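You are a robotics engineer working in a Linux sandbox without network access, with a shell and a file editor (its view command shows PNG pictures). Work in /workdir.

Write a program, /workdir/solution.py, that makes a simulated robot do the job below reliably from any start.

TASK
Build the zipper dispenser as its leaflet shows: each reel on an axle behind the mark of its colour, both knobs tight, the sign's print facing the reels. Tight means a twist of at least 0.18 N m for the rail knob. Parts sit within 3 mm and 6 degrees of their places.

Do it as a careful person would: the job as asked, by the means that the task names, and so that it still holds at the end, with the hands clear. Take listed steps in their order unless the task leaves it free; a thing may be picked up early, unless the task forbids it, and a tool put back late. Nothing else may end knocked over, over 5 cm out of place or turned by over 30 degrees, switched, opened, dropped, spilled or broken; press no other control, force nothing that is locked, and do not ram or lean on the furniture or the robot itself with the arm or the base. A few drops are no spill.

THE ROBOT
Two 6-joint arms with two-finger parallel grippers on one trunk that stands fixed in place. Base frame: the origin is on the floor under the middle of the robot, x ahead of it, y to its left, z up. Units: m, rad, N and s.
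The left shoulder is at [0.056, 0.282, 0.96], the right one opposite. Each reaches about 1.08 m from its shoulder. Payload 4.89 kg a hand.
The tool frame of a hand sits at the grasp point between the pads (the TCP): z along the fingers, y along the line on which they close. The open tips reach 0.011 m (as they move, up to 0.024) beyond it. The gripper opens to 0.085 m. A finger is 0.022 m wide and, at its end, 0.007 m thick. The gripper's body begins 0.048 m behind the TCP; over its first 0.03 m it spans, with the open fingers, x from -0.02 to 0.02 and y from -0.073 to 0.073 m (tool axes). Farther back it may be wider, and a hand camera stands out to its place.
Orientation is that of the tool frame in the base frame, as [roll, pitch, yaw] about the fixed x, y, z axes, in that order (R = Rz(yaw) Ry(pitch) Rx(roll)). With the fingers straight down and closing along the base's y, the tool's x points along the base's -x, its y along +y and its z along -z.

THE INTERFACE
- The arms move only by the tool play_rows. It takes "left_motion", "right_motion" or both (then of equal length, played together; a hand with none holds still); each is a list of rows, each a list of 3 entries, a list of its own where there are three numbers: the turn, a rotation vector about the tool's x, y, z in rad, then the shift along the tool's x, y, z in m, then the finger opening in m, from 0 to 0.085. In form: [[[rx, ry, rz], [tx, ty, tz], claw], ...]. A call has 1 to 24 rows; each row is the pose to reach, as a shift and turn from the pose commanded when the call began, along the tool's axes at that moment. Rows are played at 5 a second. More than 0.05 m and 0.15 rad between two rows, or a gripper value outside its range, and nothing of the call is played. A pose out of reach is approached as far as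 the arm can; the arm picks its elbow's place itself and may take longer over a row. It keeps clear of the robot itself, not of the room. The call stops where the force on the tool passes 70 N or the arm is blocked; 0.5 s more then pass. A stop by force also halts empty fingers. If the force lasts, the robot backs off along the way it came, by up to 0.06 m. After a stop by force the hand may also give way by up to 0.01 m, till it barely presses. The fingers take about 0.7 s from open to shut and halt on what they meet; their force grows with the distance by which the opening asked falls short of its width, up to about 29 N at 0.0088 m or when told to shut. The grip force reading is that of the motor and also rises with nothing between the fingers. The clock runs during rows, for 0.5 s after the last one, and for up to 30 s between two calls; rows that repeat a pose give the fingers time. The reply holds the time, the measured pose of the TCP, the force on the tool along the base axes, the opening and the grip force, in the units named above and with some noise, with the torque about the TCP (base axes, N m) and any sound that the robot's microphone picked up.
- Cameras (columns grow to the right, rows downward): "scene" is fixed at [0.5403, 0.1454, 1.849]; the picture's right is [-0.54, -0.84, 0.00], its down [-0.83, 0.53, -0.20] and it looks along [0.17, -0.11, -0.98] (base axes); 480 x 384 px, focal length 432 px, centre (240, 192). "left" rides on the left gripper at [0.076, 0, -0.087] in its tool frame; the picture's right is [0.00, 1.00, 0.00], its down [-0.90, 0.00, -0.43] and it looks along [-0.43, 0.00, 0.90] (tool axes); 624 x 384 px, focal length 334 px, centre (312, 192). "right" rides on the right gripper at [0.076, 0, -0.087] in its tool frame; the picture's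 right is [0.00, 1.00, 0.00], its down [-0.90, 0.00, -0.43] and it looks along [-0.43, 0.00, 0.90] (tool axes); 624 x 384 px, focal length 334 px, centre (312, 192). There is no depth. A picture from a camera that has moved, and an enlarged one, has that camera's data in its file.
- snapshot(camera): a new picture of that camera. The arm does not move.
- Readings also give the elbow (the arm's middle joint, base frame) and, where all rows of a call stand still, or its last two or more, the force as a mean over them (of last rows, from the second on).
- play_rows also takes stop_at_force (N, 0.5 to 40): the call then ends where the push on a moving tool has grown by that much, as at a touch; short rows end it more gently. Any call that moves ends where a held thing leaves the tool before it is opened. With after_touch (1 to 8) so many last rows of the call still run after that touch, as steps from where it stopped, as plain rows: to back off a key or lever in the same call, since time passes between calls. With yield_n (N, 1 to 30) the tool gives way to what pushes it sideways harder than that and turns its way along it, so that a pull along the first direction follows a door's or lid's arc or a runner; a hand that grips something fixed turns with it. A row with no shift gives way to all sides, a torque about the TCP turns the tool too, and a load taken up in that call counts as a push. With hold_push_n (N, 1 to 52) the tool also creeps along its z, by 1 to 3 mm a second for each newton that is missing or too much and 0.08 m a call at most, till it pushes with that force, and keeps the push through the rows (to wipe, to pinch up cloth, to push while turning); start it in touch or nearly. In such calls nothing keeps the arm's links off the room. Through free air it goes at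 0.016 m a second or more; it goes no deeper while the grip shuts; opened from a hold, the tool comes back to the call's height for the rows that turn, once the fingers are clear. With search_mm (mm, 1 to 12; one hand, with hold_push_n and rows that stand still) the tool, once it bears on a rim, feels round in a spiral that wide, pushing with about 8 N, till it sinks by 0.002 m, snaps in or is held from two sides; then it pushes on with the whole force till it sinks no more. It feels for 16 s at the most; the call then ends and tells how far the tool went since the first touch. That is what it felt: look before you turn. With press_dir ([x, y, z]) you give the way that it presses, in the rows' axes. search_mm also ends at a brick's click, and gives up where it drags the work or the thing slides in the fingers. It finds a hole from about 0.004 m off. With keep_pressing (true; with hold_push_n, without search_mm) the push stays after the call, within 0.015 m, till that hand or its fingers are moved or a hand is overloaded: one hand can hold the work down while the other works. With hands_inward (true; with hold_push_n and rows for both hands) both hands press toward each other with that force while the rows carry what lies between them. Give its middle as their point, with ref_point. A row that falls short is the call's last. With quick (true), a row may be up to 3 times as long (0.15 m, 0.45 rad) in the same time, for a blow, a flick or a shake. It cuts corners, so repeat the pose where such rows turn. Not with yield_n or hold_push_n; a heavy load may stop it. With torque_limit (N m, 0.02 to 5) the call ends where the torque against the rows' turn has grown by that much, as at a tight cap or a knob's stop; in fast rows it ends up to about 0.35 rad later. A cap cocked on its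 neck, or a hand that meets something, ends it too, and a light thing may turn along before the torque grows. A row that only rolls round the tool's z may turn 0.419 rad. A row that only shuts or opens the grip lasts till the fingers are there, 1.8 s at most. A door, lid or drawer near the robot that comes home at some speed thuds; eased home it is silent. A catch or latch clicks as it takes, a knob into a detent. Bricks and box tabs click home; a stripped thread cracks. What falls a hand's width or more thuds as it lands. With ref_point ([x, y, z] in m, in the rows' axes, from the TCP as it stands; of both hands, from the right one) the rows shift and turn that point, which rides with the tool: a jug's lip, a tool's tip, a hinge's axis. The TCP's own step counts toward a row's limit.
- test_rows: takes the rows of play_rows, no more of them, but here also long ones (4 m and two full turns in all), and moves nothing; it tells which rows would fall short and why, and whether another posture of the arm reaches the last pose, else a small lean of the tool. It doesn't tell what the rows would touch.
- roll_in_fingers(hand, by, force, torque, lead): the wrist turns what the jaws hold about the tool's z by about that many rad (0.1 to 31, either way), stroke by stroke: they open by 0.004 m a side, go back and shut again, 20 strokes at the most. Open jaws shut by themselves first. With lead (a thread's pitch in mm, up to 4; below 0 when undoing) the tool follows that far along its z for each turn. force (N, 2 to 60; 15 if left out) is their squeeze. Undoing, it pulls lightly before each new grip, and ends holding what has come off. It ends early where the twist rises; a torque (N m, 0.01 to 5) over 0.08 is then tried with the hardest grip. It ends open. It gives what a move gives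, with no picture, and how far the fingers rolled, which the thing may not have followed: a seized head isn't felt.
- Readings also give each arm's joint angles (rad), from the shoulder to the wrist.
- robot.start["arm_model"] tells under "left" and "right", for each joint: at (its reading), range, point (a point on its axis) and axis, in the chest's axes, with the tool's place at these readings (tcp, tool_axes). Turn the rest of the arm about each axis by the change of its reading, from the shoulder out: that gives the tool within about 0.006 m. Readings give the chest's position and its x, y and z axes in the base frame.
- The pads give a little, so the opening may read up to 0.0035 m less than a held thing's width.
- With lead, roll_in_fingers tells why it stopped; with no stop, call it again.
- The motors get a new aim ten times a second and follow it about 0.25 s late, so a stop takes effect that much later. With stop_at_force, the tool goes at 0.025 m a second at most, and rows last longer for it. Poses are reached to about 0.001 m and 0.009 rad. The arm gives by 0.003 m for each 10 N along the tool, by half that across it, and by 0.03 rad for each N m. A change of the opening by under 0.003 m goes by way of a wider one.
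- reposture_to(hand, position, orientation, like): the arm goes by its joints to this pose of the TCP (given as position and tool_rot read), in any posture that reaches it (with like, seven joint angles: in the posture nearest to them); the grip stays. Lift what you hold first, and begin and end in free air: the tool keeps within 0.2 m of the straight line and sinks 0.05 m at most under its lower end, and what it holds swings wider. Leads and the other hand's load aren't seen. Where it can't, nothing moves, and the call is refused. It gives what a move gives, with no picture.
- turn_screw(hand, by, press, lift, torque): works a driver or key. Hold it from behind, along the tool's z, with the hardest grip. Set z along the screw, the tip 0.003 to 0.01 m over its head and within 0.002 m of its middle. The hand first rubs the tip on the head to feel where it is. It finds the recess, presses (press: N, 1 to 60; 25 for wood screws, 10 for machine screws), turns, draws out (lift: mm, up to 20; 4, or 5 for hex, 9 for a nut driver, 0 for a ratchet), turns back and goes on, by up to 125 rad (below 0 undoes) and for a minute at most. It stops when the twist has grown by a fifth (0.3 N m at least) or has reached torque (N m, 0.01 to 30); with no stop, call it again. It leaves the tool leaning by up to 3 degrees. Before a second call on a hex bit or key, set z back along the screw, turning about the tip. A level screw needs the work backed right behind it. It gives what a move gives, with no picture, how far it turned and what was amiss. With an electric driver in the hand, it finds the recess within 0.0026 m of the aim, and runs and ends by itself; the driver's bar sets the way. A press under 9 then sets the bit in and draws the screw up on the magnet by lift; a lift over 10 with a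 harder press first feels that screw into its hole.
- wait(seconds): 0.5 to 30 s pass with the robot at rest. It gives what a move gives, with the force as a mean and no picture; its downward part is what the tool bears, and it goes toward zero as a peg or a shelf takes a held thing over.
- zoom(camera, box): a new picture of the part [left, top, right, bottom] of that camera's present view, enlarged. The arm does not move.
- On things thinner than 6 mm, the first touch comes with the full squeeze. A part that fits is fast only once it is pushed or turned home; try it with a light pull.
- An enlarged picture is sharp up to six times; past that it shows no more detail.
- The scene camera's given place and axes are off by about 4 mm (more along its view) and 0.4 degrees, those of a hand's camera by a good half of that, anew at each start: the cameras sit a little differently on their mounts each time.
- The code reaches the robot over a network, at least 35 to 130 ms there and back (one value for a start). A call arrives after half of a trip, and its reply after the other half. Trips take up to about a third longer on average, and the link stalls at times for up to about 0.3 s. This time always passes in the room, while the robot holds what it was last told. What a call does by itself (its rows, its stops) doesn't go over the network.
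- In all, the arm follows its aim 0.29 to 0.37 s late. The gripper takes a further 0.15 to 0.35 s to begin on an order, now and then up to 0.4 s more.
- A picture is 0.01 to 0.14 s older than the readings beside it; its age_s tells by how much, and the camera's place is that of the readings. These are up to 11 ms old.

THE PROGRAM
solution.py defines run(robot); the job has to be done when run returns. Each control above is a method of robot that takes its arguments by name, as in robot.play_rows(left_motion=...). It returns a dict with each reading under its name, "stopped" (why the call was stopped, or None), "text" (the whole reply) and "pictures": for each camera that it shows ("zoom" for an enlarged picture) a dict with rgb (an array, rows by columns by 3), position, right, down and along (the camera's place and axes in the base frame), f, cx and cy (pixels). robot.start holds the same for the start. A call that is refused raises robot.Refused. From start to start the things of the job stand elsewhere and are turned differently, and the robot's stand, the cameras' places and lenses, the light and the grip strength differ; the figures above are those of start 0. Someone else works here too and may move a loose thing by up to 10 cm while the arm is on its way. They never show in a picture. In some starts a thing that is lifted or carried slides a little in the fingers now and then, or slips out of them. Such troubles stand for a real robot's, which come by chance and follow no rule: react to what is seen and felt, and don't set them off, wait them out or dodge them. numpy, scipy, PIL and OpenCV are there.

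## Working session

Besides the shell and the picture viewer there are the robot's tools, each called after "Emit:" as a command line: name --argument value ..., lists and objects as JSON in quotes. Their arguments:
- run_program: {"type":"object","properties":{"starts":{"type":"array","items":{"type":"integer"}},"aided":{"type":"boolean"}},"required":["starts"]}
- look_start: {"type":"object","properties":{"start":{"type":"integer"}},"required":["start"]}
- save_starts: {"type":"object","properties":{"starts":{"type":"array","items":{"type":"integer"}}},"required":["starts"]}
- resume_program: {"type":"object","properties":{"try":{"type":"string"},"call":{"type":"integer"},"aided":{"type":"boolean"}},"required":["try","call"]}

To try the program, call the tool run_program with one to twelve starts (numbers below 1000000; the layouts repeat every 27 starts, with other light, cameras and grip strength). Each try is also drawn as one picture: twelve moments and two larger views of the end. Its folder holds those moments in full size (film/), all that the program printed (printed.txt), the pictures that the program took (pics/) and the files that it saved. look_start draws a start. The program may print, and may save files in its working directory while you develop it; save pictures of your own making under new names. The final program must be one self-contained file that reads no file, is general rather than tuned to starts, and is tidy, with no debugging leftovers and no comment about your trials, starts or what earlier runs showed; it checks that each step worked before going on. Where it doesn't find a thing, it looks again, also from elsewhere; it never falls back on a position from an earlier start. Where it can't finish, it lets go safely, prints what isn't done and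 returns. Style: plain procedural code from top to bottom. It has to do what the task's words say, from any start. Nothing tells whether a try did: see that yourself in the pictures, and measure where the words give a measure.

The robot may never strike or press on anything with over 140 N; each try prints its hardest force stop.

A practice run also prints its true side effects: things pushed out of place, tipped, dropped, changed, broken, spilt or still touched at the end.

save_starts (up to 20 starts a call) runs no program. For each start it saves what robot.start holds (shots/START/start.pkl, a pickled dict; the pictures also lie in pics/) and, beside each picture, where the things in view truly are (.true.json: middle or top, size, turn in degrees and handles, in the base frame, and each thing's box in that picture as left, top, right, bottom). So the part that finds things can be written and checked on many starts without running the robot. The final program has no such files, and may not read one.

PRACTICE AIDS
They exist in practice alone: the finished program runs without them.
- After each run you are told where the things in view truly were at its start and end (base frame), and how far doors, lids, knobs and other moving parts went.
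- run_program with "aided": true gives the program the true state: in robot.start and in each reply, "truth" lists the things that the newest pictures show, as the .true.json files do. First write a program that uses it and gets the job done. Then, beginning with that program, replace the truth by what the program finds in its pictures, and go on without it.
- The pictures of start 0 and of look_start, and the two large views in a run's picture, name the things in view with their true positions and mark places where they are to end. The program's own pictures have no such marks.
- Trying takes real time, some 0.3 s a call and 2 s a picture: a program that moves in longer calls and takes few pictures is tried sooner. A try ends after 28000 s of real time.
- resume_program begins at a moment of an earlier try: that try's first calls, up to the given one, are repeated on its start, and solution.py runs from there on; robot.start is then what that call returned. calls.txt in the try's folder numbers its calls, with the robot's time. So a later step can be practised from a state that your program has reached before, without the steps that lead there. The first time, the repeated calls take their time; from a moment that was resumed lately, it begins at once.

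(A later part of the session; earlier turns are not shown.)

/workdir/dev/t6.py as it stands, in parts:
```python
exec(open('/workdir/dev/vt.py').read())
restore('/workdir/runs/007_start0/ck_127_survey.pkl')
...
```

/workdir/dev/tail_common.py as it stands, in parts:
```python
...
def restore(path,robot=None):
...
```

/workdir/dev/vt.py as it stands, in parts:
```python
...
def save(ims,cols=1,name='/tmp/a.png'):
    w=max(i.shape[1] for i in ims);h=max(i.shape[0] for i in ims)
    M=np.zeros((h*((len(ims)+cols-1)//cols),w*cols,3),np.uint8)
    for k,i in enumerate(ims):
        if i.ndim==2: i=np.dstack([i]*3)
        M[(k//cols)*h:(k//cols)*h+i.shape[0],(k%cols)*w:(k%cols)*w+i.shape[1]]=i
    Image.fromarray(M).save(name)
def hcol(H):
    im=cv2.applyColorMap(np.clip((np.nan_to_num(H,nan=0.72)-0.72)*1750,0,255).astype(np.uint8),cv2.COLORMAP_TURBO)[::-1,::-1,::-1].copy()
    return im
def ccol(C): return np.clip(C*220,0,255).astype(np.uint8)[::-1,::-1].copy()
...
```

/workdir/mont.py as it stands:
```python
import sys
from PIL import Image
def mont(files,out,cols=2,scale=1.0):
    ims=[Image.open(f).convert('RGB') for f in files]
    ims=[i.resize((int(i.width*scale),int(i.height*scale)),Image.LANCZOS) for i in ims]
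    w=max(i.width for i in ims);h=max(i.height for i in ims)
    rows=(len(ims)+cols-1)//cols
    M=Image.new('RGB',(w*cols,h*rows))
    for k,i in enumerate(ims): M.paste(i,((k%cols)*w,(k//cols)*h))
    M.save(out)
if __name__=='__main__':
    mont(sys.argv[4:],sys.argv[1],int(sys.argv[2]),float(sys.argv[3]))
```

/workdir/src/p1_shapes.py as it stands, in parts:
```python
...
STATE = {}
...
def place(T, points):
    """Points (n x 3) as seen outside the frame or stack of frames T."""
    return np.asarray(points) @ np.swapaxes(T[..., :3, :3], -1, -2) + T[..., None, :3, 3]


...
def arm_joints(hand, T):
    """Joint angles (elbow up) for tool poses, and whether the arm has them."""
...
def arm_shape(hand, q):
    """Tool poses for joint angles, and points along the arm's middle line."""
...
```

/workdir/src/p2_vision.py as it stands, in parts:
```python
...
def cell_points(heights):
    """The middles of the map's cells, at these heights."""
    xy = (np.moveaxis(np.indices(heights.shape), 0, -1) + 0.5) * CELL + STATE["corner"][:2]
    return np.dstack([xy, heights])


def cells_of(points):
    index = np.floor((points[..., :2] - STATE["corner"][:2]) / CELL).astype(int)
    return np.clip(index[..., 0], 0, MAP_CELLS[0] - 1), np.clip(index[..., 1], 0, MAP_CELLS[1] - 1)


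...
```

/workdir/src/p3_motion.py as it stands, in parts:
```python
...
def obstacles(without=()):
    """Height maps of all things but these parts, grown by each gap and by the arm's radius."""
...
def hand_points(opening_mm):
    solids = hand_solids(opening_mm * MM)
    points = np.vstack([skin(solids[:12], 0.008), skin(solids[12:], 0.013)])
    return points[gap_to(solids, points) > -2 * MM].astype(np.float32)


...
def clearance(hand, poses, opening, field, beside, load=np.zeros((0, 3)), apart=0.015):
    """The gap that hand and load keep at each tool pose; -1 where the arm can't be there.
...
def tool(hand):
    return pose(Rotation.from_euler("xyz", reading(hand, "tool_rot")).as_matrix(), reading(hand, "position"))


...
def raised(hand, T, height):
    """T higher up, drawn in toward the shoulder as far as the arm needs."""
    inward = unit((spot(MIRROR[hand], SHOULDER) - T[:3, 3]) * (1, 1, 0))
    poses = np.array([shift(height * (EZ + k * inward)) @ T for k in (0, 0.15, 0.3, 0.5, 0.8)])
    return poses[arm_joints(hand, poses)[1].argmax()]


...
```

View /tmp/a.png

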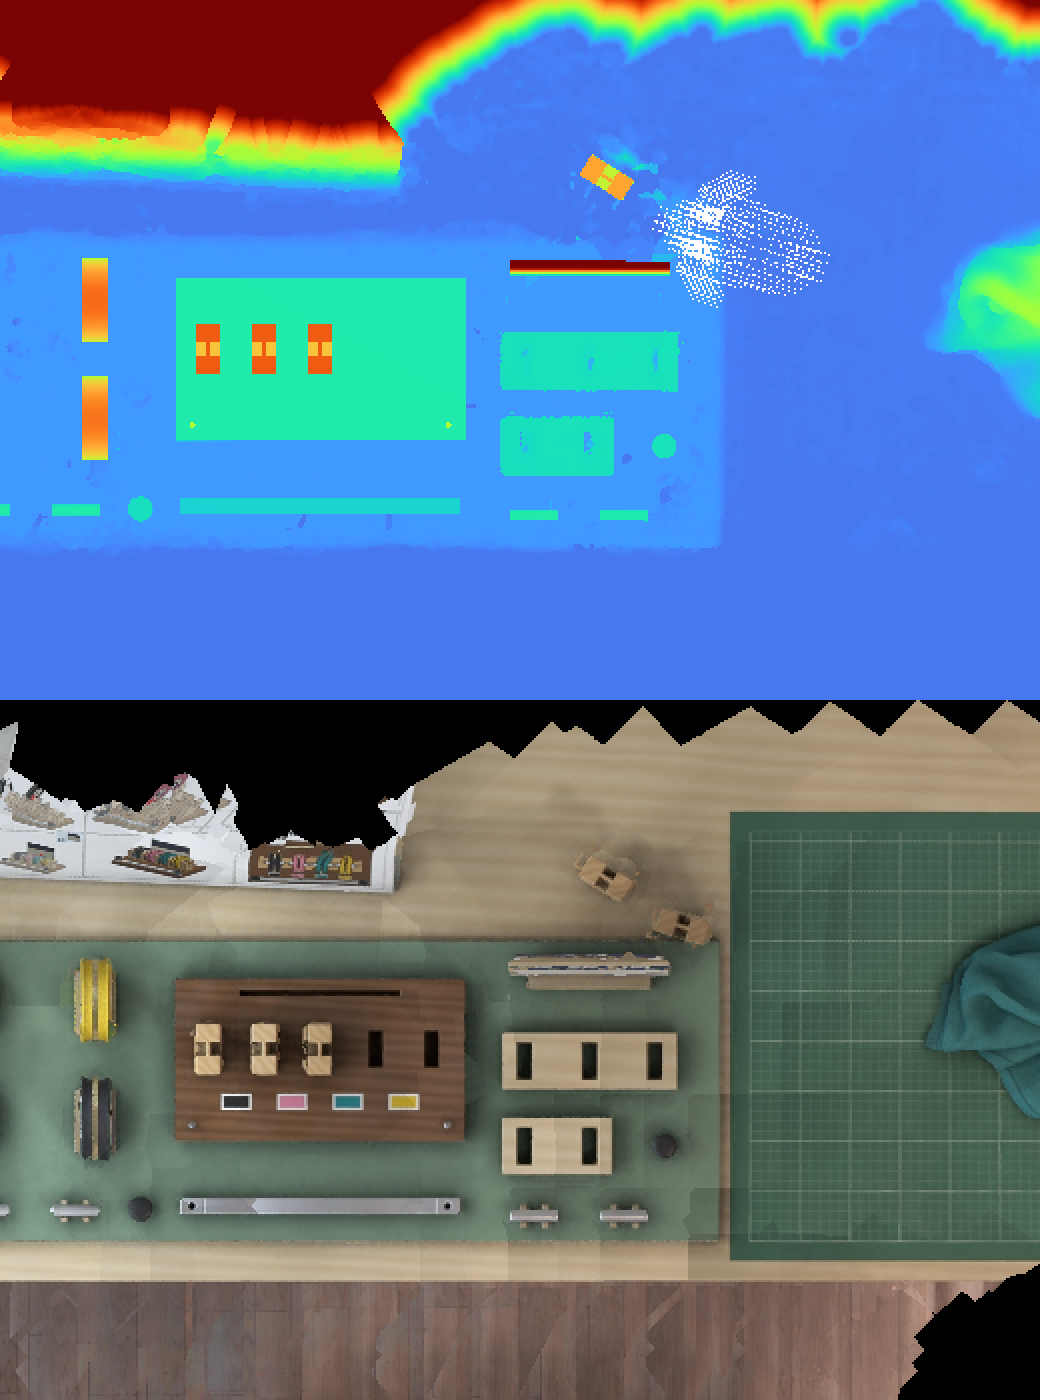

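```bash
cd /workdir/runs && grep -v "^\S* t=\S* real=\S*      " 016_start2/log.txt | grep -v checkpoint | cut -c1-200 | grep -n "fit_knob" ; grep -v "^\S* t=\S* real=\S*      " 016_start2/log.txt | grep -v checkpoint | cut -c1-200 | awk '/fit_rail/{f=1} f' | grep -v "refit is_seated upright" | head -90
```

```text
87:[385 t=779 real=1007] ===== fit_knob ((-65, 128, 0),)
114:[557 t=1071 real=1391] ===== fit_knob ((-65, 128, 0),)
147:[756 t=1408 real=1888] ===== fit_knob ((-65, 128, 0),)
[340 t=688 real=881] ===== fit_rail ((-65, 0, 0),)
[347 t=706 real=896] inspect True rail [634.8  71.  759.4] tilt 0.1 yaw 177.9 sup 0.87 cpu 0.8
[347 t=706 real=896]   plan_move cost 1.46 cpu 1
[347 t=706 real=896] plan left cost 1.46 w 16  z pick [  1.4  34.1 -94. ] z place [ -0.   34.2 -94. ] tcp in part [ 0.   8.6 33.5] to [737.8  71.8 771.7] skew 0
[351 t=717 real=904]  refit take_hold rail sup 0.91 moved [ 0.1  0.  -0.6] [0. 0. 0.]
[354 t=724 real=910]  picked, width 16.0 force [1.3 0.4 0. ]
[356 t=727 real=914]  refit check_grip rail sup 0.80 moved [-1.8 -0.4  5.7] [-0.1  1.5  0.2]
[358 t=729 real=917]  refit check_grip rail sup 0.82 moved [ 1.5 -0.  -3.9] [ 0.  -1.6 -0.1]
[363 t=741 real=935]  refit line_up rail sup 0.85 moved [ 0.2 -0.2 -0.6] [-0.3  0.2 -0.1] l 0.91 [-0.3  0.3  0.2] r 0.86 [-0.2  0.4 -1.1]
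[366 t=746 real=942]     play_rows stopped: stopped in row 9 (left hand): the force on the tool changed by as much as was asked; the commanded pose now li
[366 t=746 real=942]   push left 21.2 [-0.9  0.8 -1.8] [  0.   0. -10.]
[370 t=753 real=956]  refit line_up rail sup 0.87 moved [ 0.  -0.2 -0.2] [-0.3 -0.  -0.2] l 0.91 [-0.1  0.6  0.1] r 0.85 [-0.3  0.4 -0.9]
[373 t=758 real=965]     play_rows stopped: stopped in row 10 (left hand): the force on the tool changed by as much as was asked; the commanded pose now l
[373 t=758 real=965]   push left 22.2 [1.4 0.  0.8] [ 50. -30.  50.]
[377 t=765 real=979]  refit line_up rail sup 0.86 moved [ 0.  -0.1  0.2] [-0.2 -0.1 -0.2] l 0.91 [-0.1  0.5  0. ] r 0.88 [-0.1  0.1 -0.5]
[381 t=774 real=1000]   push left -1.7 [1.  2.7 2.9] [-20. -50. -20.]
[385 t=779 real=1007]  refit is_seated rail sup 0.83 moved [-0.3 -0.4 -0.6] [-0.1  1.  -0.1] l 0.88 [-0.1  0.7  0.1] r 0.94 [-0.2  0.6 -0.5]
[385 t=779 real=1007] ===== fit_knob ((-65, 128, 0),)
[390 t=791 real=1020] inspect True knob [654.  251.4 758.7] tilt 0.0 yaw 0.0 sup 0.77 cpu 1.3
[390 t=791 real=1021]   plan_move cost 0.41 cpu 0
[390 t=791 real=1021] plan left cost 0.41 w 25  z pick [  -0.   -0. -100.] z place [  -0.1    0.  -100. ] tcp in part [ 0.   0.  31.6] to [737.8 199.8 785.7] skew 0
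[393 t=797 real=1026]  refit take_hold knob sup 0.70 moved [0.6 0.5 0.2] [ 0. -0.  0.]
[396 t=804 real=1033]  picked, width 26.1 force [-0.4  0.5  0.8]
[398 t=807 real=1038]  refit check_grip knob sup 0.63 moved [-0.8 -0.2  0.9] [ 0. -0.  0.]
[400 t=810 real=1042]  refit check_grip knob sup 0.66 moved [ 0.  -0.2  0.6] [ 0. -0.  0.]
[406 t=820 real=1058]  refit line_up knob sup 0.69 moved [-0.9 -0.5  1.4] [ 0. -0.  0.] l 0.80 [-0.7  0.3  0.4] r 0.82 [0.1 0.6 0.8]
[409 t=826 real=1067]     play_rows stopped: stopped in row 12 (left hand): the force on the tool changed by as much as was asked; the commanded pose now l
[409 t=826 real=1067]   push left 6.8 [-0.2 -0.5  1. ] [-10. -10.  20.]
[410 t=848 real=1103]     roll_in_fingers stopped: the grip shut on nothing
[411 t=850 real=1106]     roll_in_fingers stopped: the jaws are shut, and hold nothing
[412 t=852 real=1108]     roll_in_fingers stopped: the jaws are shut, and hold nothing
[413 t=855 real=1110]     roll_in_fingers stopped: the jaws are shut, and hold nothing
[414 t=857 real=1112]     roll_in_fingers stopped: the jaws are shut, and hold nothing
[415 t=859 real=1115]     roll_in_fingers stopped: the jaws are shut, and hold nothing
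[417 t=864 real=1119] TROUBLE the knob doesn't get tight
[417 t=864 real=1119] ===== clear_hands ()
[557 t=1071 real=1320]  refit follow_base base sup 0.80 moved [ 0.1 -0.  -0.3] [0. 0. 0.]
[557 t=1071 real=1368]  refit is_seated rail sup 0.72 moved [-0.4  0.5  1.2] [-0.1  0.3 -0. ]
[557 t=1071 real=1391] survey 64 cpu 77
[557 t=1071 real=1391] ===== fit_knob ((-65, 128, 0),)
[562 t=1112 real=1436] inspect True knob [701.  202.  760.7] tilt 0.0 yaw 0.0 sup 0.74 cpu 0.6
[562 t=1112 real=1437]   plan_move cost 0.34 cpu 0
[562 t=1112 real=1437] plan left cost 0.34 w 25  z pick [  -0.   -0. -100.] z place [  -0.1    0.  -100. ] tcp in part [ 0.   0.  31.6] to [737.8 199.8 785.4] skew 0
[566 t=1122 real=1450]  refit take_hold knob sup 0.66 moved [0.5 0.3 0.3] [ 0. -0.  0.]
[569 t=1129 real=1460]  picked, width 25.2 force [ 0.6  0.3 -0.8]
[571 t=1132 real=1466]  refit check_grip knob sup 0.42 moved [-1.9 -0.8  3.2] [-0.3 -0.2  0.1]
[573 t=1134 real=1471]  refit check_grip knob sup 0.42 moved [-3.6 -1.   6.7] [-0.1  0.1 -0.1]
[578 t=1143 real=1489]  refit line_up knob sup 0.42 moved [-0.8 -0.1  1. ] [0. 0. 0.] l 0.80 [-0.8  0.1 -0.1] r 0.58 [0.7 0.  0.4]
[581 t=1149 real=1498]     play_rows stopped: stopped in row 8 (left hand): the force on the tool changed by as much as was asked; the commanded pose now li
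[581 t=1149 real=1498]   push left 10.2 [0.6 0.  0.4] [ 20. -10.  30.]
[585 t=1154 real=1510]  refit line_up knob sup 0.52 moved [ 1.5 -0.3 -0.5] [-0.3  0.1  0.2] l 0.78 [-0.5  0.2  0.1] r 0.80 [0.1 0.6 0.7]
[588 t=1160 real=1519]     play_rows stopped: stopped in row 9 (left hand): the force on the tool changed by as much as was asked; the commanded pose now li
[588 t=1160 real=1519]   push left 11.1 [ 0.3  0.1 -0.3] [-20. -10. -30.]
[592 t=1163 real=1527]  refit line_up knob sup 0.44 moved [-2.4  1.2  0.9] [-0.2  0.1  0.2] l 0.80 [-0.7  0.2  0. ] r 0.81 [-0.1  0.5  0.4]
[595 t=1168 real=1536]     play_rows stopped: stopped in row 8 (left hand): the force on the tool changed by as much as was asked; the commanded pose now li
[595 t=1168 real=1536]   push left 10.1 [-0.3  1.   0.3] [ 20.   0. -10.]
[599 t=1171 real=1544]  refit line_up knob sup 0.46 moved [0.5 0.1 1.6] [ 0.  -0.1  0.1] l 0.80 [-0.7  0.   0. ] r 0.81 [-0.1  0.5  0.4]
[602 t=1177 real=1553]     play_rows stopped: stopped in row 10 (left hand): the force on the tool changed by as much as was asked; the commanded pose now l
[602 t=1177 real=1553]   push left 8.4 [-0.2 -0.1  0.2] [ 20.   0. -20.]
[603 t=1179 real=1557] TROUBLE the knob doesn't go in
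[603 t=1179 real=1557] ===== clear_hands ()
[605 t=1182 real=1562]  refit check_grip knob sup 0.48 moved [-0.6  0.7 -1.3] [-0.2  0.1  0.2]
[609 t=1193 real=1579]     play_rows stopped: stopped in row 8 (left hand): the force on the tool changed by as much as was asked; the commanded pose now li
[609 t=1193 real=1579]   push left -1.8 [-0.8 -0.1  0.9] [ 10. -10.  10.]
[756 t=1408 real=1841]  refit follow_base base sup 0.80 moved [ 0.2  0.1 -0.1] [0. 0. 0.]
[756 t=1408 real=1868]  refit is_seated rail sup 0.72 moved [-0.1  0.2  1.5] [ 0.2  0.1 -0.1]
[756 t=1408 real=1888] survey 66 cpu 74
[756 t=1408 real=1888] ===== fit_knob ((-65, 128, 0),)
[760 t=1447 real=1926] inspect True knob [699.2 197.6 761. ] tilt 0.0 yaw 0.0 sup 0.70 cpu 1.1
[760 t=1447 real=1926]   plan_move cost 0.34 cpu 0
[760 t=1447 real=1926] plan left cost 0.34 w 25  z pick [  -0.   -0. -100.] z place [  -0.1    0.1 -100. ] tcp in part [ 0.   0.  31.6] to [738.  199.8 785.3] skew 0
[764 t=1457 real=1937]  refit take_hold knob sup 0.65 moved [0.1 0.3 0.1] [ 0. -0.  0.]
[767 t=1464 real=1945]  picked, width 24.9 force [ 0.4  1.2 -0.5]
[769 t=1466 real=1951]  refit check_grip knob sup 0.53 moved [-1.1  0.1  1.7] [ 0.  -0.1  0.1]
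[771 t=1469 real=1955]  refit check_grip knob sup 0.61 moved [ 0.6  0.3 -1.3] [ 0.3 -0.2  0.1]
[777 t=1480 real=1974]  refit line_up knob sup 0.47 moved [-0.5 -0.2  0.4] [ 0.  -0.1  0.1] l 0.80 [-0.6  0.3 -0.3] r 0.81 [0.2 0.5 0.5]
[780 t=1485 real=1984]     play_rows stopped: stopped in row 9 (left hand): the force on the tool changed by as much as was asked; the commanded pose now li
[780 t=1485 real=1984]   push left 10.9 [0.2 0.1 0.2] [20.  0. 30.]
[784 t=1488 real=1992]  refit line_up knob sup 0.64 moved [ 0.1 -0.1  0.8] [ 0. -0.  0.] l 0.80 [-0.4  0.1 -0.2] r 0.79 [0.2 0.5 0.5]
[787 t=1494 real=2002]     play_rows stopped: stopped in row 10 (left hand): the force on the tool changed by as much as was asked; the commanded pose now l
[787 t=1494 real=2002]   push left 10.0 [0.8 0.6 0.2] [ 40. -30.  10.]
[791 t=1497 real=2011]  refit line_up knob sup 0.62 moved [ 0.7 -0.1 -1.5] [-0.3  0.1  0.2] l 0.80 [-0.4  0.1 -0.2] r 0.81 [0.1 0.5 0.6]
[794 t=1502 real=2020]     play_rows stopped: stopped in row 7 (left hand): the force on the tool changed by as much as was asked; the commanded pose now li
[794 t=1502 real=2020]   push left 11.7 [-0.3 -1.   0.3] [  0.   0. -40.]
[798 t=1506 real=2028]  refit line_up knob sup 0.62 moved [-0.4 -0.1  1.5] [ 0.  -0.1  0.1] l 0.80 [-0.4  0.2 -0.2] r 0.82 [0.1 0.5 0.5]
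[801 t=1511 real=2036]     play_rows stopped: stopped in row 10 (left hand): the force on the tool changed by as much as was asked; the commanded pose now l
[801 t=1511 real=2036]   push left 10.2 [0.2 0.3 0.6] [-20. -10.  10.]
[802 t=1513 real=2040] TROUBLE the knob doesn't go in
[802 t=1513 real=2040] ===== clear_hands ()
[804 t=1516 real=2045]  refit check_grip knob sup 0.54 moved [ 0.7  0.1 -2.2] [-0.1 -0.  -0.3]
```

```bash
cd /workdir/runs/016_start2 && ls o040* o041* o057* o058* o077* o078*; ls pics | sed -n '1,3p'; ls pics | wc -l; python3 ../../mont.py /tmp/a.png 1 1 o0400_check_grip_knob.jpg o0406_line_up_knob.jpg o0578_line_up_knob.jpg o0784_line_up_knob.jpg
```

```text
o0400_check_grip_knob.jpg
o0406_line_up_knob.jpg
o0571_check_grip_knob.jpg
o0573_check_grip_knob.jpg
o0578_line_up_knob.jpg
o0585_line_up_knob.jpg
o0771_check_grip_knob.jpg
o0777_line_up_knob.jpg
o0784_line_up_knob.jpg
000_left.json
000_left.png
000_right.json
618ls: cannot access 'o041*': No such file or directory
```

View /tmp/a.png

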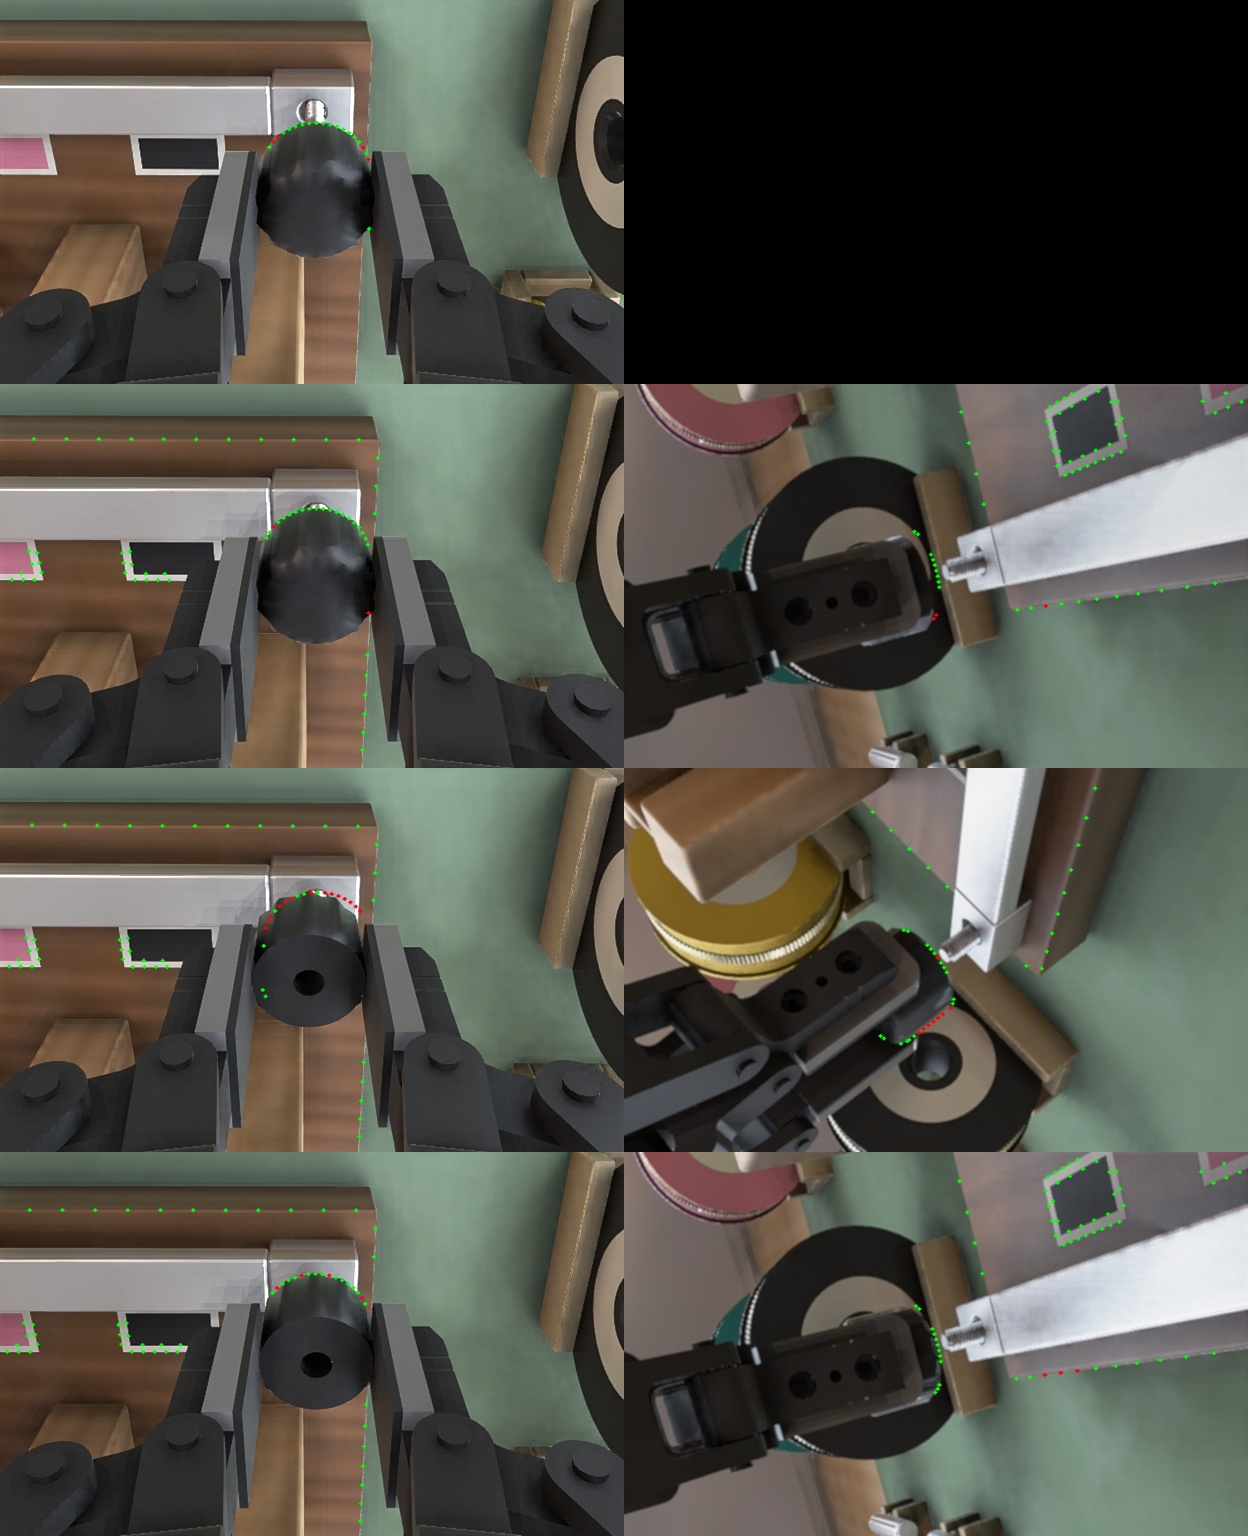

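```bash
cd /workdir/runs && for f in 0*/log.txt; do grep -H -A22 "===== fit_knob" $f | grep -E "picked|line_up knob|push left|roll_in" | cut -c1-190; done | head -70
```

```text
015_start8/log.txt-[359 t=682 real=516]  picked, width 24.9 force [-0.5  0.4 -0.3]
015_start8/log.txt-[367 t=696 real=532]  refit line_up knob sup 0.64 moved [ 0.7 -0.2  0.4] [ 0. -0.  0.] l 0.78 [-0.7  0.2 -0.4] r 0.81 [0.7 0.  1.1]
015_start8/log.txt-[370 t=702 real=539]   push left 5.1 [ 0.3  0.2 -0.6] [ 50. -40.  20.]
015_start8/log.txt-[373 t=869 real=788]     roll_in_fingers stopped: the twist at the wrist rose to the torque asked for
015_start8/log.txt-[391 t=904 real=813]  picked, width 25.9 force [-1.2  0.   0.6]
015_start8/log.txt-[399 t=918 real=828]  refit line_up knob sup 0.71 moved [ 1.2  0.3 -2.4] [ 0.3 -0.2  0.1] r 0.75 [ 0.4 -0.6 -1.5] l 0.17 [0. 0. 0.]
015_start8/log.txt-[402 t=924 real=835]   push left 4.9 [-0.3  0.3  0.3] [-30.   0. -10.]
015_start8/log.txt-[405 t=1090 real=1063]     roll_in_fingers stopped: the twist at the wrist rose to the torque asked for
016_start0/log.txt-[360 t=680 real=825]  picked, width 26.3 force [-0.4 -0.4 -0.2]
016_start0/log.txt-[370 t=695 real=844]  refit line_up knob sup 0.71 moved [-1.6 -0.3  1.9] [ 0.  -0.1  0.1] l 0.80 [-0.4  0.2  0.3] r 0.84 [0.1 0.4 1.5]
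016_start0/log.txt-[373 t=700 real=850]   push left 7.8 [ 0.3 -0.5 -0.5] [20.  0. 20.]
016_start0/log.txt-[377 t=703 real=855]  refit line_up knob sup 0.68 moved [ 1.3  0.3 -1.4] [-0.  0.  0.] l 0.78 [-0.3  0.3 -0. ] r 0.84 [0.3 0.5 1.6]
016_start0/log.txt-[380 t=708 real=862]   push left 4.7 [ 0.  -0.2 -3. ] [ 20. -50.  30.]
016_start0/log.txt-[383 t=882 real=1191]     roll_in_fingers stopped: the twist at the wrist rose to the torque asked for
016_start0/log.txt-[399 t=913 real=1217]  picked, width 26.1 force [ 0.2 -0.3 -0.2]
016_start0/log.txt-[408 t=926 real=1235]  refit line_up knob sup 0.64 moved [ 1.1  0.6 -2.7] [-0.1 -0.1 -0.3] r 0.77 [ 1.7 -1.1 -0.4] l 0.76 [-0.2 -0.1  0.1]
016_start0/log.txt-[411 t=932 real=1242]   push left 5.8 [ 0.8 -0.1  0.2] [ 20.  40. -10.]
016_start0/log.txt-[414 t=1095 real=1547]     roll_in_fingers stopped: the twist at the wrist rose to the torque asked for
016_start0/log.txt-[437 t=1147 real=1601]  picked, width 11.299999999999999 force [-1.5  0.2  0.4]
016_start2/log.txt-[396 t=804 real=1033]  picked, width 26.1 force [-0.4  0.5  0.8]
016_start2/log.txt-[406 t=820 real=1058]  refit line_up knob sup 0.69 moved [-0.9 -0.5  1.4] [ 0. -0.  0.] l 0.80 [-0.7  0.3  0.4] r 0.82 [0.1 0.6 0.8]
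016_start2/log.txt-[409 t=826 real=1067]   push left 6.8 [-0.2 -0.5  1. ] [-10. -10.  20.]
016_start2/log.txt-[410 t=848 real=1103]     roll_in_fingers stopped: the grip shut on nothing
016_start2/log.txt-[411 t=850 real=1106]     roll_in_fingers stopped: the jaws are shut, and hold nothing
016_start2/log.txt-[412 t=852 real=1108]     roll_in_fingers stopped: the jaws are shut, and hold nothing
016_start2/log.txt-[413 t=855 real=1110]     roll_in_fingers stopped: the jaws are shut, and hold nothing
016_start2/log.txt-[414 t=857 real=1112]     roll_in_fingers stopped: the jaws are shut, and hold nothing
016_start2/log.txt-[415 t=859 real=1115]     roll_in_fingers stopped: the jaws are shut, and hold nothing
016_start2/log.txt-[569 t=1129 real=1460]  picked, width 25.2 force [ 0.6  0.3 -0.8]
016_start2/log.txt-[578 t=1143 real=1489]  refit line_up knob sup 0.42 moved [-0.8 -0.1  1. ] [0. 0. 0.] l 0.80 [-0.8  0.1 -0.1] r 0.58 [0.7 0.  0.4]
016_start2/log.txt-[581 t=1149 real=1498]   push left 10.2 [0.6 0.  0.4] [ 20. -10.  30.]
016_start2/log.txt-[585 t=1154 real=1510]  refit line_up knob sup 0.52 moved [ 1.5 -0.3 -0.5] [-0.3  0.1  0.2] l 0.78 [-0.5  0.2  0.1] r 0.80 [0.1 0.6 0.7]
016_start2/log.txt-[588 t=1160 real=1519]   push left 11.1 [ 0.3  0.1 -0.3] [-20. -10. -30.]
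016_start2/log.txt-[592 t=1163 real=1527]  refit line_up knob sup 0.44 moved [-2.4  1.2  0.9] [-0.2  0.1  0.2] l 0.80 [-0.7  0.2  0. ] r 0.81 [-0.1  0.5  0.4]
016_start2/log.txt-[595 t=1168 real=1536]   push left 10.1 [-0.3  1.   0.3] [ 20.   0. -10.]
016_start2/log.txt-[599 t=1171 real=1544]  refit line_up knob sup 0.46 moved [0.5 0.1 1.6] [ 0.  -0.1  0.1] l 0.80 [-0.7  0.   0. ] r 0.81 [-0.1  0.5  0.4]
016_start2/log.txt-[602 t=1177 real=1553]   push left 8.4 [-0.2 -0.1  0.2] [ 20.   0. -20.]
016_start2/log.txt-[767 t=1464 real=1945]  picked, width 24.9 force [ 0.4  1.2 -0.5]
016_start2/log.txt-[777 t=1480 real=1974]  refit line_up knob sup 0.47 moved [-0.5 -0.2  0.4] [ 0.  -0.1  0.1] l 0.80 [-0.6  0.3 -0.3] r 0.81 [0.2 0.5 0.5]
016_start2/log.txt-[780 t=1485 real=1984]   push left 10.9 [0.2 0.1 0.2] [20.  0. 30.]
016_start2/log.txt-[784 t=1488 real=1992]  refit line_up knob sup 0.64 moved [ 0.1 -0.1  0.8] [ 0. -0.  0.] l 0.80 [-0.4  0.1 -0.2] r 0.79 [0.2 0.5 0.5]
016_start2/log.txt-[787 t=1494 real=2002]   push left 10.0 [0.8 0.6 0.2] [ 40. -30.  10.]
016_start2/log.txt-[791 t=1497 real=2011]  refit line_up knob sup 0.62 moved [ 0.7 -0.1 -1.5] [-0.3  0.1  0.2] l 0.80 [-0.4  0.1 -0.2] r 0.81 [0.1 0.5 0.6]
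016_start2/log.txt-[794 t=1502 real=2020]   push left 11.7 [-0.3 -1.   0.3] [  0.   0. -40.]
016_start2/log.txt-[798 t=1506 real=2028]  refit line_up knob sup 0.62 moved [-0.4 -0.1  1.5] [ 0.  -0.1  0.1] l 0.80 [-0.4  0.2 -0.2] r 0.82 [0.1 0.5 0.5]
016_start2/log.txt-[801 t=1511 real=2036]   push left 10.2 [0.2 0.3 0.6] [-20. -10.  10.]
016_start5/log.txt-[710 t=1274 real=1762]  picked, width 25.4 force [-0.3 -0.7 -0.5]
016_start5/log.txt-[719 t=1288 real=1791]  refit line_up knob sup 0.59 moved [-1.2  0.   3.2] [ 0.  -0.1  0.1] l 0.78 [ 0.2  0.2 -0.1] r 0.62 [-0.3  0.1  0.4]
016_start5/log.txt-[722 t=1294 real=1801]   push left 5.9 [ 0.  -0.5 -0.4] [  0. -10.  10.]
016_start5/log.txt-[725 t=1458 real=2219]     roll_in_fingers stopped: the twist at the wrist rose to the torque asked for
016_start5/log.txt-[741 t=1490 real=2264]  picked, width 26.1 force [ 1.3 -0.9 -0.1]
016_start5/log.txt-[751 t=1506 real=2296]  refit line_up knob sup 0.65 moved [ 1.7  0.3 -3.3] [-0.3  0.1  0.2] r 0.74 [ 0.4  0.8 -1.4] l 0.29 [0. 0. 0.]
016_start5/log.txt-[754 t=1512 real=2307]   push left 6.8 [1.1 0.5 1.1] [ 40. -40.  30.]
016_start5/log.txt-[757 t=1674 real=2674]     roll_in_fingers stopped: the twist at the wrist rose to the torque asked for
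016_start5/log.txt-[777 t=1716 real=2713]  picked, width 11.700000000000001 force [1.3 0.3 0. ]
```

```bash
cd /workdir/runs && grep -v "^\S* t=\S* real=\S*      " 016_start5/log.txt | grep -v checkpoint | cut -c1-190 | grep -v "refit is_seated" | grep -B9 "TROUBLE" | sed 's/ t=[0-9]* real=[0-9]*//' | head -70
```

```text
[311]  refit line_up upright sup 0.35 moved [9.4 0.7 2.6] [0.1 5.4 0.2] r 0.83 [-0.3  0.6 -0.6] l 0.68 [-0.4  0.1 -0.1]
[314]     play_rows stopped: stopped in row 15 (right hand): the force on the tool changed by as much as was asked; the commanded pose now 
[314]   push left 12.1 [ 0.7 -1.4  0.7] [  0. -40. -10.]
[318]  refit line_up upright sup 0.28 moved [ 4.1 -0.1  5.1] [0.4 2.9 0.7] r 0.86 [-0.2  0.6 -0.6] l 0.63 [-0.6  0.2  0.2]
[321]     play_rows stopped: stopped in row 16 (right hand): the force on the tool changed by as much as was asked; the commanded pose now 
[321]   push left 11.6 [ 0.9 -0.4  1.1] [ 50. -70. -10.]
[325]  refit line_up upright sup 0.29 moved [ 9.9  1.5 -0.1] [0.6 8.7 1.7] r 0.84 [-0.3  0.3 -0.6] l 0.62 [-0.8  0.3  0.3]
[328]     play_rows stopped: stopped in row 15 (right hand): the force on the tool changed by as much as was asked; the commanded pose now 
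[328]   push left 10.7 [ 0.1 -1.6  0.5] [0. 0. 0.]
[329] TROUBLE the upright doesn't go in
--
[493]  refit check_grip upright sup 0.77 moved [ 0.2 -0.1  1. ] [-0.   0.7  0.1]
[498]  refit line_up upright sup 0.73 moved [ 0.5  0.3 -0.7] [-0.3 -0.4 -0.3] r 0.92 [-0.1 -0.2 -0.6] l 0.74 [-0.7 -0.2  0.2]
[501]   push left 0.1 [-2.6 -1.  11. ] [120. 270.  60.]
[505] ===== fit_rail ((-65, 0, 0),)
[511] inspect True rail [656.5  72.6 765.3] tilt 49.6 yaw 0.2 sup 0.64 cpu 2.6
[511]   plan_move cost 3.91 cpu 1
[511] plan right cost 3.91 w 16  z pick [ 76.1  -0.  -64.8] z place [  -0.1    0.  -100. ] tcp in part [ 0.  0. 35.] to [737.7  72.8 770.1] skew 0
[516]  refit take_hold rail sup 0.54 moved [-3.5 -0.2 -2.9] [-0.4 -0.3 -0.4]
[518]     play_rows stopped: stopped in row 15 (right hand): the force on the tool changed by as much as was asked; the commanded pose now 
[521] TROUBLE the fingers missed the rail
--
[947]  refit take_hold axle sup 0.68 moved [ 0.9 -1.  -0.3] [-0.  -0.  -0.1]
[950]  picked, width 12.1 force [-3.6 -0.4 -0.3]
[952]  refit check_grip axle sup 0.61 moved [ 1.6  0.5 -4. ] [0.6 7.8 0.9]
[954]  refit check_grip axle sup 0.62 moved [-1.3 -0.1  3.8] [ 0.1 -3.7  0.6]
[960]  refit line_up axle sup 0.70 moved [-0.2 -0.2 -0.1] [ 0.  -3.5 -0. ] l 0.71 [-0.9  1.8  0.3] r 0.81 [-0.4  1.2  0.2]
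[964]   push left 1.5 [-0.4 -0.4 -0.4] [-10.  40. -20.]
[973] inspect True reel [744.5 418.5 789.9] tilt 90.1 yaw 0.1 sup 0.81 cpu 0.8
[973]   axle_in -0.0004991575192405118
[974]   pinch 62.998315038481024 63.8
[974] TROUBLE there is no way to the axle's ends
[974] ===== clear_hands ()
[974] TROUBLE the left arm can't get out of the way
[974] ===== clear_hands ()
[974] TROUBLE the left arm can't get out of the way
[974] ===== clear_hands ()
[974] TROUBLE the left arm can't get out of the way
```

```bash
cd /workdir/runs && grep -v "^\S* t=\S* real=\S*      " 016_start5/log.txt | grep -v checkpoint | cut -c1-190 | sed 's/ t=[0-9]* real=[0-9]*//' | awk '/^\[2[89][0-9]\]/{f=1} /^\[312/{f=0} /^\[314/{f=0} f' ; cd 016_start5; ls o03[0-3]* o051*; python3 ../../mont.py /tmp/a.png 1 1 $(ls o030*check_grip* | head -2) o0311_line_up_upright.jpg o0511_inspect_rail.jpg
```

```text
[282]  refit is_seated upright sup 0.78 moved [ 0.2  0.3 -0.2] [-0.1 -0.3  0.2] l 0.76 [-0.   0.1 -1.1] r 0.91 [-0.3  0.5  0.1]
[282] ===== fit_upright ((11, -112, 0),)
[287] inspect True upright [ 745.3 -244.6  777.3] tilt 91.9 yaw -93.5 sup 0.86 cpu 0.8
[287]   plan_move cost 3.88 cpu 20
[287] plan right cost 3.88 w 50  z pick [ 73.1 -13.  -66.9] z place [ -0.   70.7 -70.7] tcp in part [ 0.  15.2 31.2] to [813.6 -39.2 770. ] skew 17
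[291]  refit take_hold upright sup 0.76 moved [ 0.4 -0.6 -0.5] [ 0.  -0.6 -0.1]
[294]  picked, width 55.300000000000004 force [-0.3 -2.7  2.9]
[296]  refit check_grip upright sup 0.25 moved [3.3 0.  0.1] [ 0.1  4.9 -0. ]
[299]  refit check_grip upright sup 0.30 moved [ 4.2  0.6 -1.3] [-0.7 -3.1 -0.1]
[304]  refit line_up upright sup 0.24 moved [ 1.2 -0.1  2.8] [ 0.4 -2.2  0.4] r 0.80 [-0.2  0.7 -0.7] l 0.67 [-0.5 -0.1 -0.1]
[307]     play_rows stopped: stopped in row 14 (right hand): the force on the tool changed by as much as was asked; the commanded pose now 
[307]   push left 12.4 [-0.4  0.2 -0.2] [-10. -10.  10.]
[311]  refit line_up upright sup 0.35 moved [9.4 0.7 2.6] [0.1 5.4 0.2] r 0.83 [-0.3  0.6 -0.6] l 0.68 [-0.4  0.1 -0.1]
o0304_line_up_upright.jpg
o0311_line_up_upright.jpg
o0318_line_up_upright.jpg
o0325_line_up_upright.jpg
o0331_check_grip_upright.jpg
o0511_inspect_rail.jpg
o0516_take_hold_rail.jpgls: cannot access 'o030*check_grip*': No such file or directory
```

View /tmp/a.png

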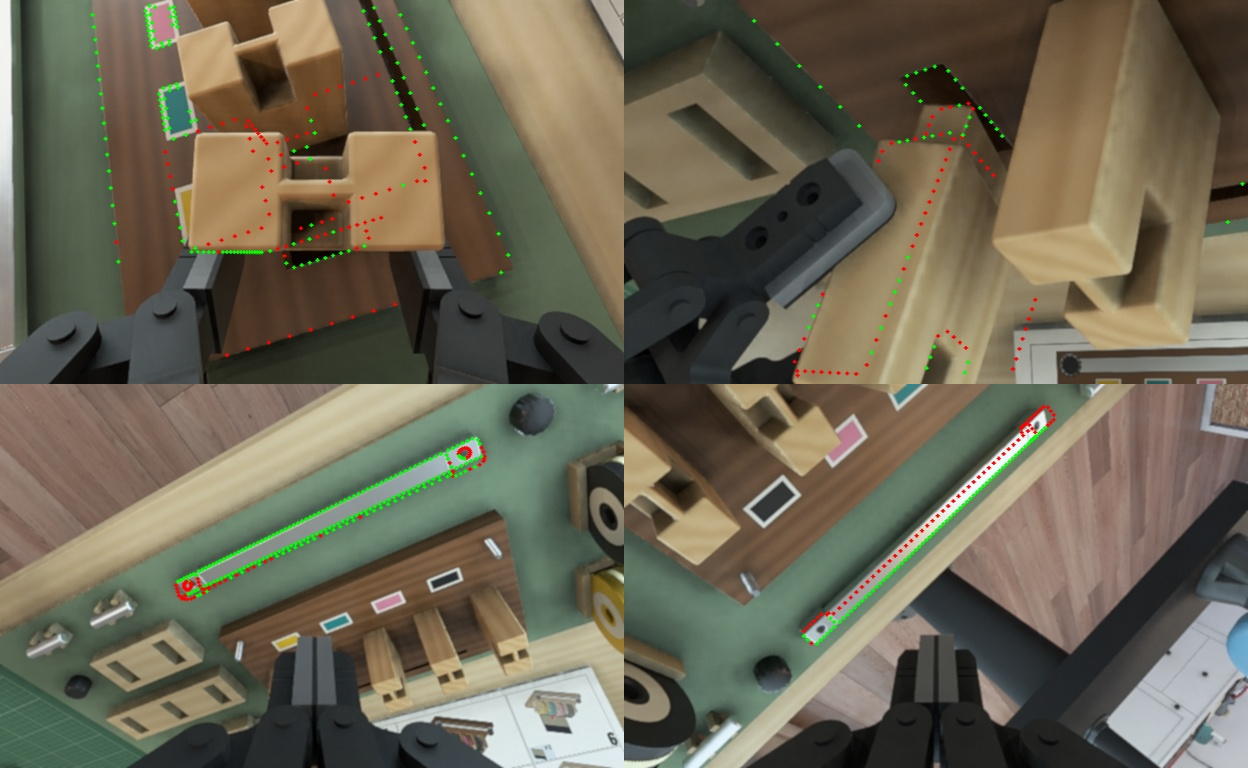

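```bash
cd /workdir && cat > /tmp/t.py <<'E'
exec(open('/workdir/dev/vt.py').read())
restore(glob.glob('/workdir/runs/016_start5/ck_974*')[0])
hand='left'
field=obstacles()
T=tool(hand);print(T*1000, arm_joints(hand,T), tool('right')[:3,3])
for h in (0,0.005,0.01,0.015,0.03,0.05,0.08,0.12,0.17):
    R=raised(hand,T,h)
    print(h,(R-T)[:3,3]*1000,clearance(hand,R,0.064,field,[tool('right')]),clearance(hand,R,0.0,field,[tool('right')]),arm_joints(hand,R))
print(arm_shape(hand,arm_joints(hand,T)[0])[1])
im=hcol(field[0]);im2=ccol(STATE['map']['colours'])
i,j=cells_of(place(T,np.vstack([hand_points(64)])))
im[::-1,::-1][i,j]=255
print('wall',cell_points(field[0])[field[0]>2][:,1].min())
save([np.hstack([im[:,:300],im2[:,:300]]).repeat(2,0).repeat(2,1)])
E
python3 /tmp/t.py; cd runs/016_start2; python3 ../../mont.py /tmp/b.png 1 1 o0562_inspect_knob.jpg o0390_inspect_knob.jpg
```

```text
[[-288.9  950.5  114.   731.9]
 [ 923.5  308.1 -228.4  443. ]
 [-252.2   39.3 -966.9  959.3]
 [   0.     0.     0.  1000. ]] (array([-0.3,  0.4,  1.6,  2. ,  1.3, -1.6]), np.True_) [ 0.4 -0.4  1.1]
0 [0. 0. 0.] -1.0 -1.0 (array([-0.3,  0.4,  1.6,  2. ,  1.3, -1.6]), np.True_)
0.005 [0. 0. 5.] -1.0 -1.0 (array([-0.3,  0.4,  1.5,  2. ,  1.3, -1.6]), np.True_)
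0.01 [ 0.  0. 10.] -1.0 -1.0 (array([-0.3,  0.4,  1.5,  2. ,  1.3, -1.6]), np.True_)
0.015 [ 0.  0. 15.] -1.0 -1.0 (array([-0.3,  0.4,  1.5,  2. ,  1.3, -1.6]), np.True_)
0.03 [ 0.  0. 30.] -1.0 -1.0 (array([-0.3,  0.4,  1.5,  1.9,  1.3, -1.6]), np.True_)
0.05 [ 0.  0. 50.] -1.0 -1.0 (array([-0.3,  0.4,  1.5,  1.9,  1.3, -1.6]), np.True_)
0.08 [ 0.  0. 80.] -1.0 -1.0 (array([-0.3,  0.4,  1.4,  1.8,  1.3, -1.6]), np.True_)
0.12 [  0.   0. 120.] -1.0 -1.0 (array([-0.3,  0.4,  1.3,  1.7,  1.3, -1.6]), np.True_)
0.17 [  0.   0. 170.] -1.0 -1.0 (array([-0.3,  0.3,  1.2,  1.6,  1.3, -1.6]), np.True_)
[[0.2 0.5 1.3]
 [0.3 0.5 1.3]
 [0.4 0.5 1.3]
 [0.5 0.6 1.2]
 [0.6 0.6 1.2]
 [0.3 0.4 1.3]
 [0.6 0.5 1.2]
 [0.6 0.5 1.2]
 [0.7 0.5 1.2]
 [0.7 0.5 1.2]
 [0.7 0.5 1.2]]
wall 0.6638067203961286
```

View /tmp/a.png

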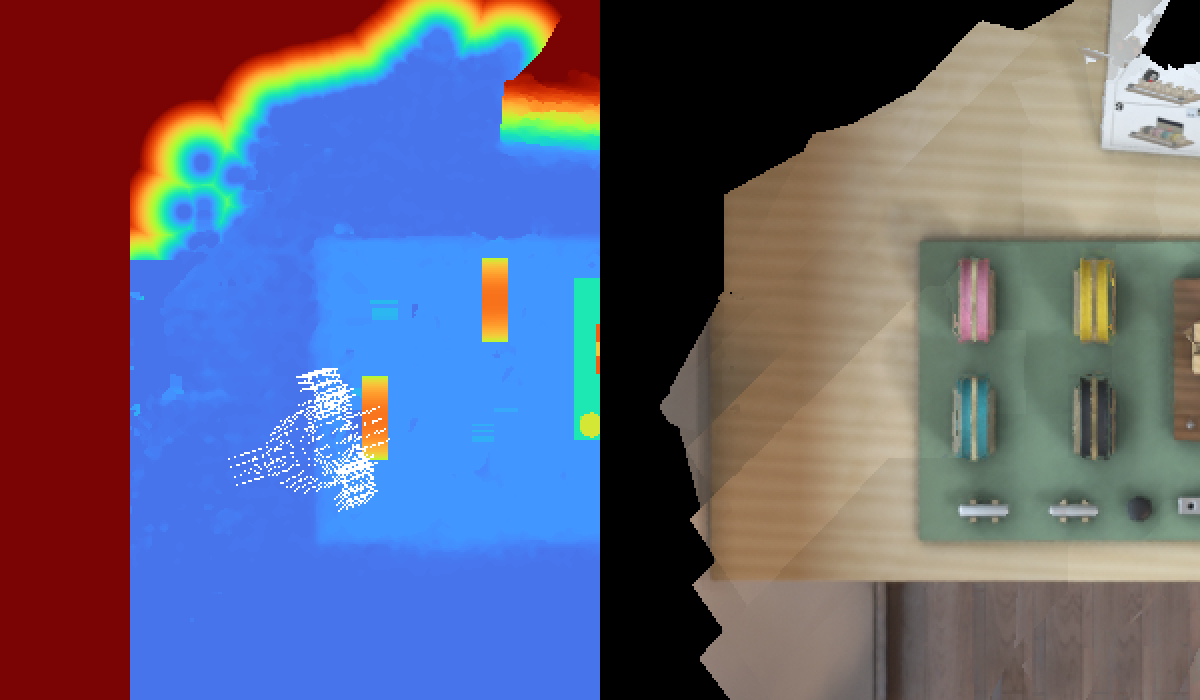

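View /tmp/b.png

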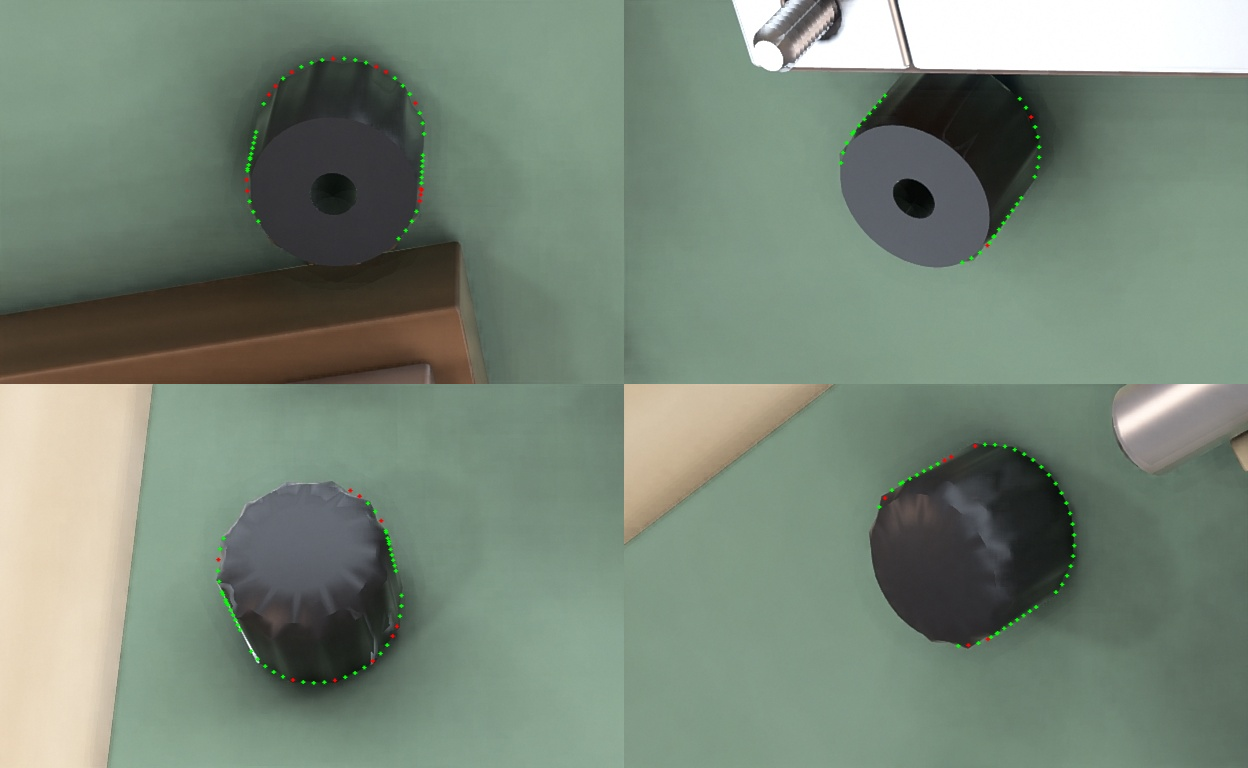

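```bash
cd /workdir && cat > solution.py <<'E'
import numpy as np
def run(robot):
    r=robot.start; w=0.0
    print(r['left_position'],r['left_ft_force'])
    still=[[[0,0,0],[0,0,0],w]]*3
    for k in range(2):
        r=robot.play_rows(left_motion=still,hold_push_n=8,search_mm=5,press_dir=[0,0,1])
        print(r['stopped']);print(r['text'][:700]);print([k for k in r if not k.startswith(('left','right'))])
    r=robot.play_rows(left_motion=[[[0,0,0],[0,0,-0.001],w]]*3)
    print(r['left_position'],r['left_ft_force'])
    r=robot.play_rows(left_motion=[[[0,0,0],[0,0,0.0005*k],w] for k in range(1,12)],stop_at_force=4)
    print(r['stopped'],r['left_position'],r['left_ft_force'])
    r=robot.roll_in_fingers(hand='left',by=8,force=20,torque=0.28,lead=1.0)
    print(r['stopped']);print(r['text'][:900])
E
```

```text
(no output)
```

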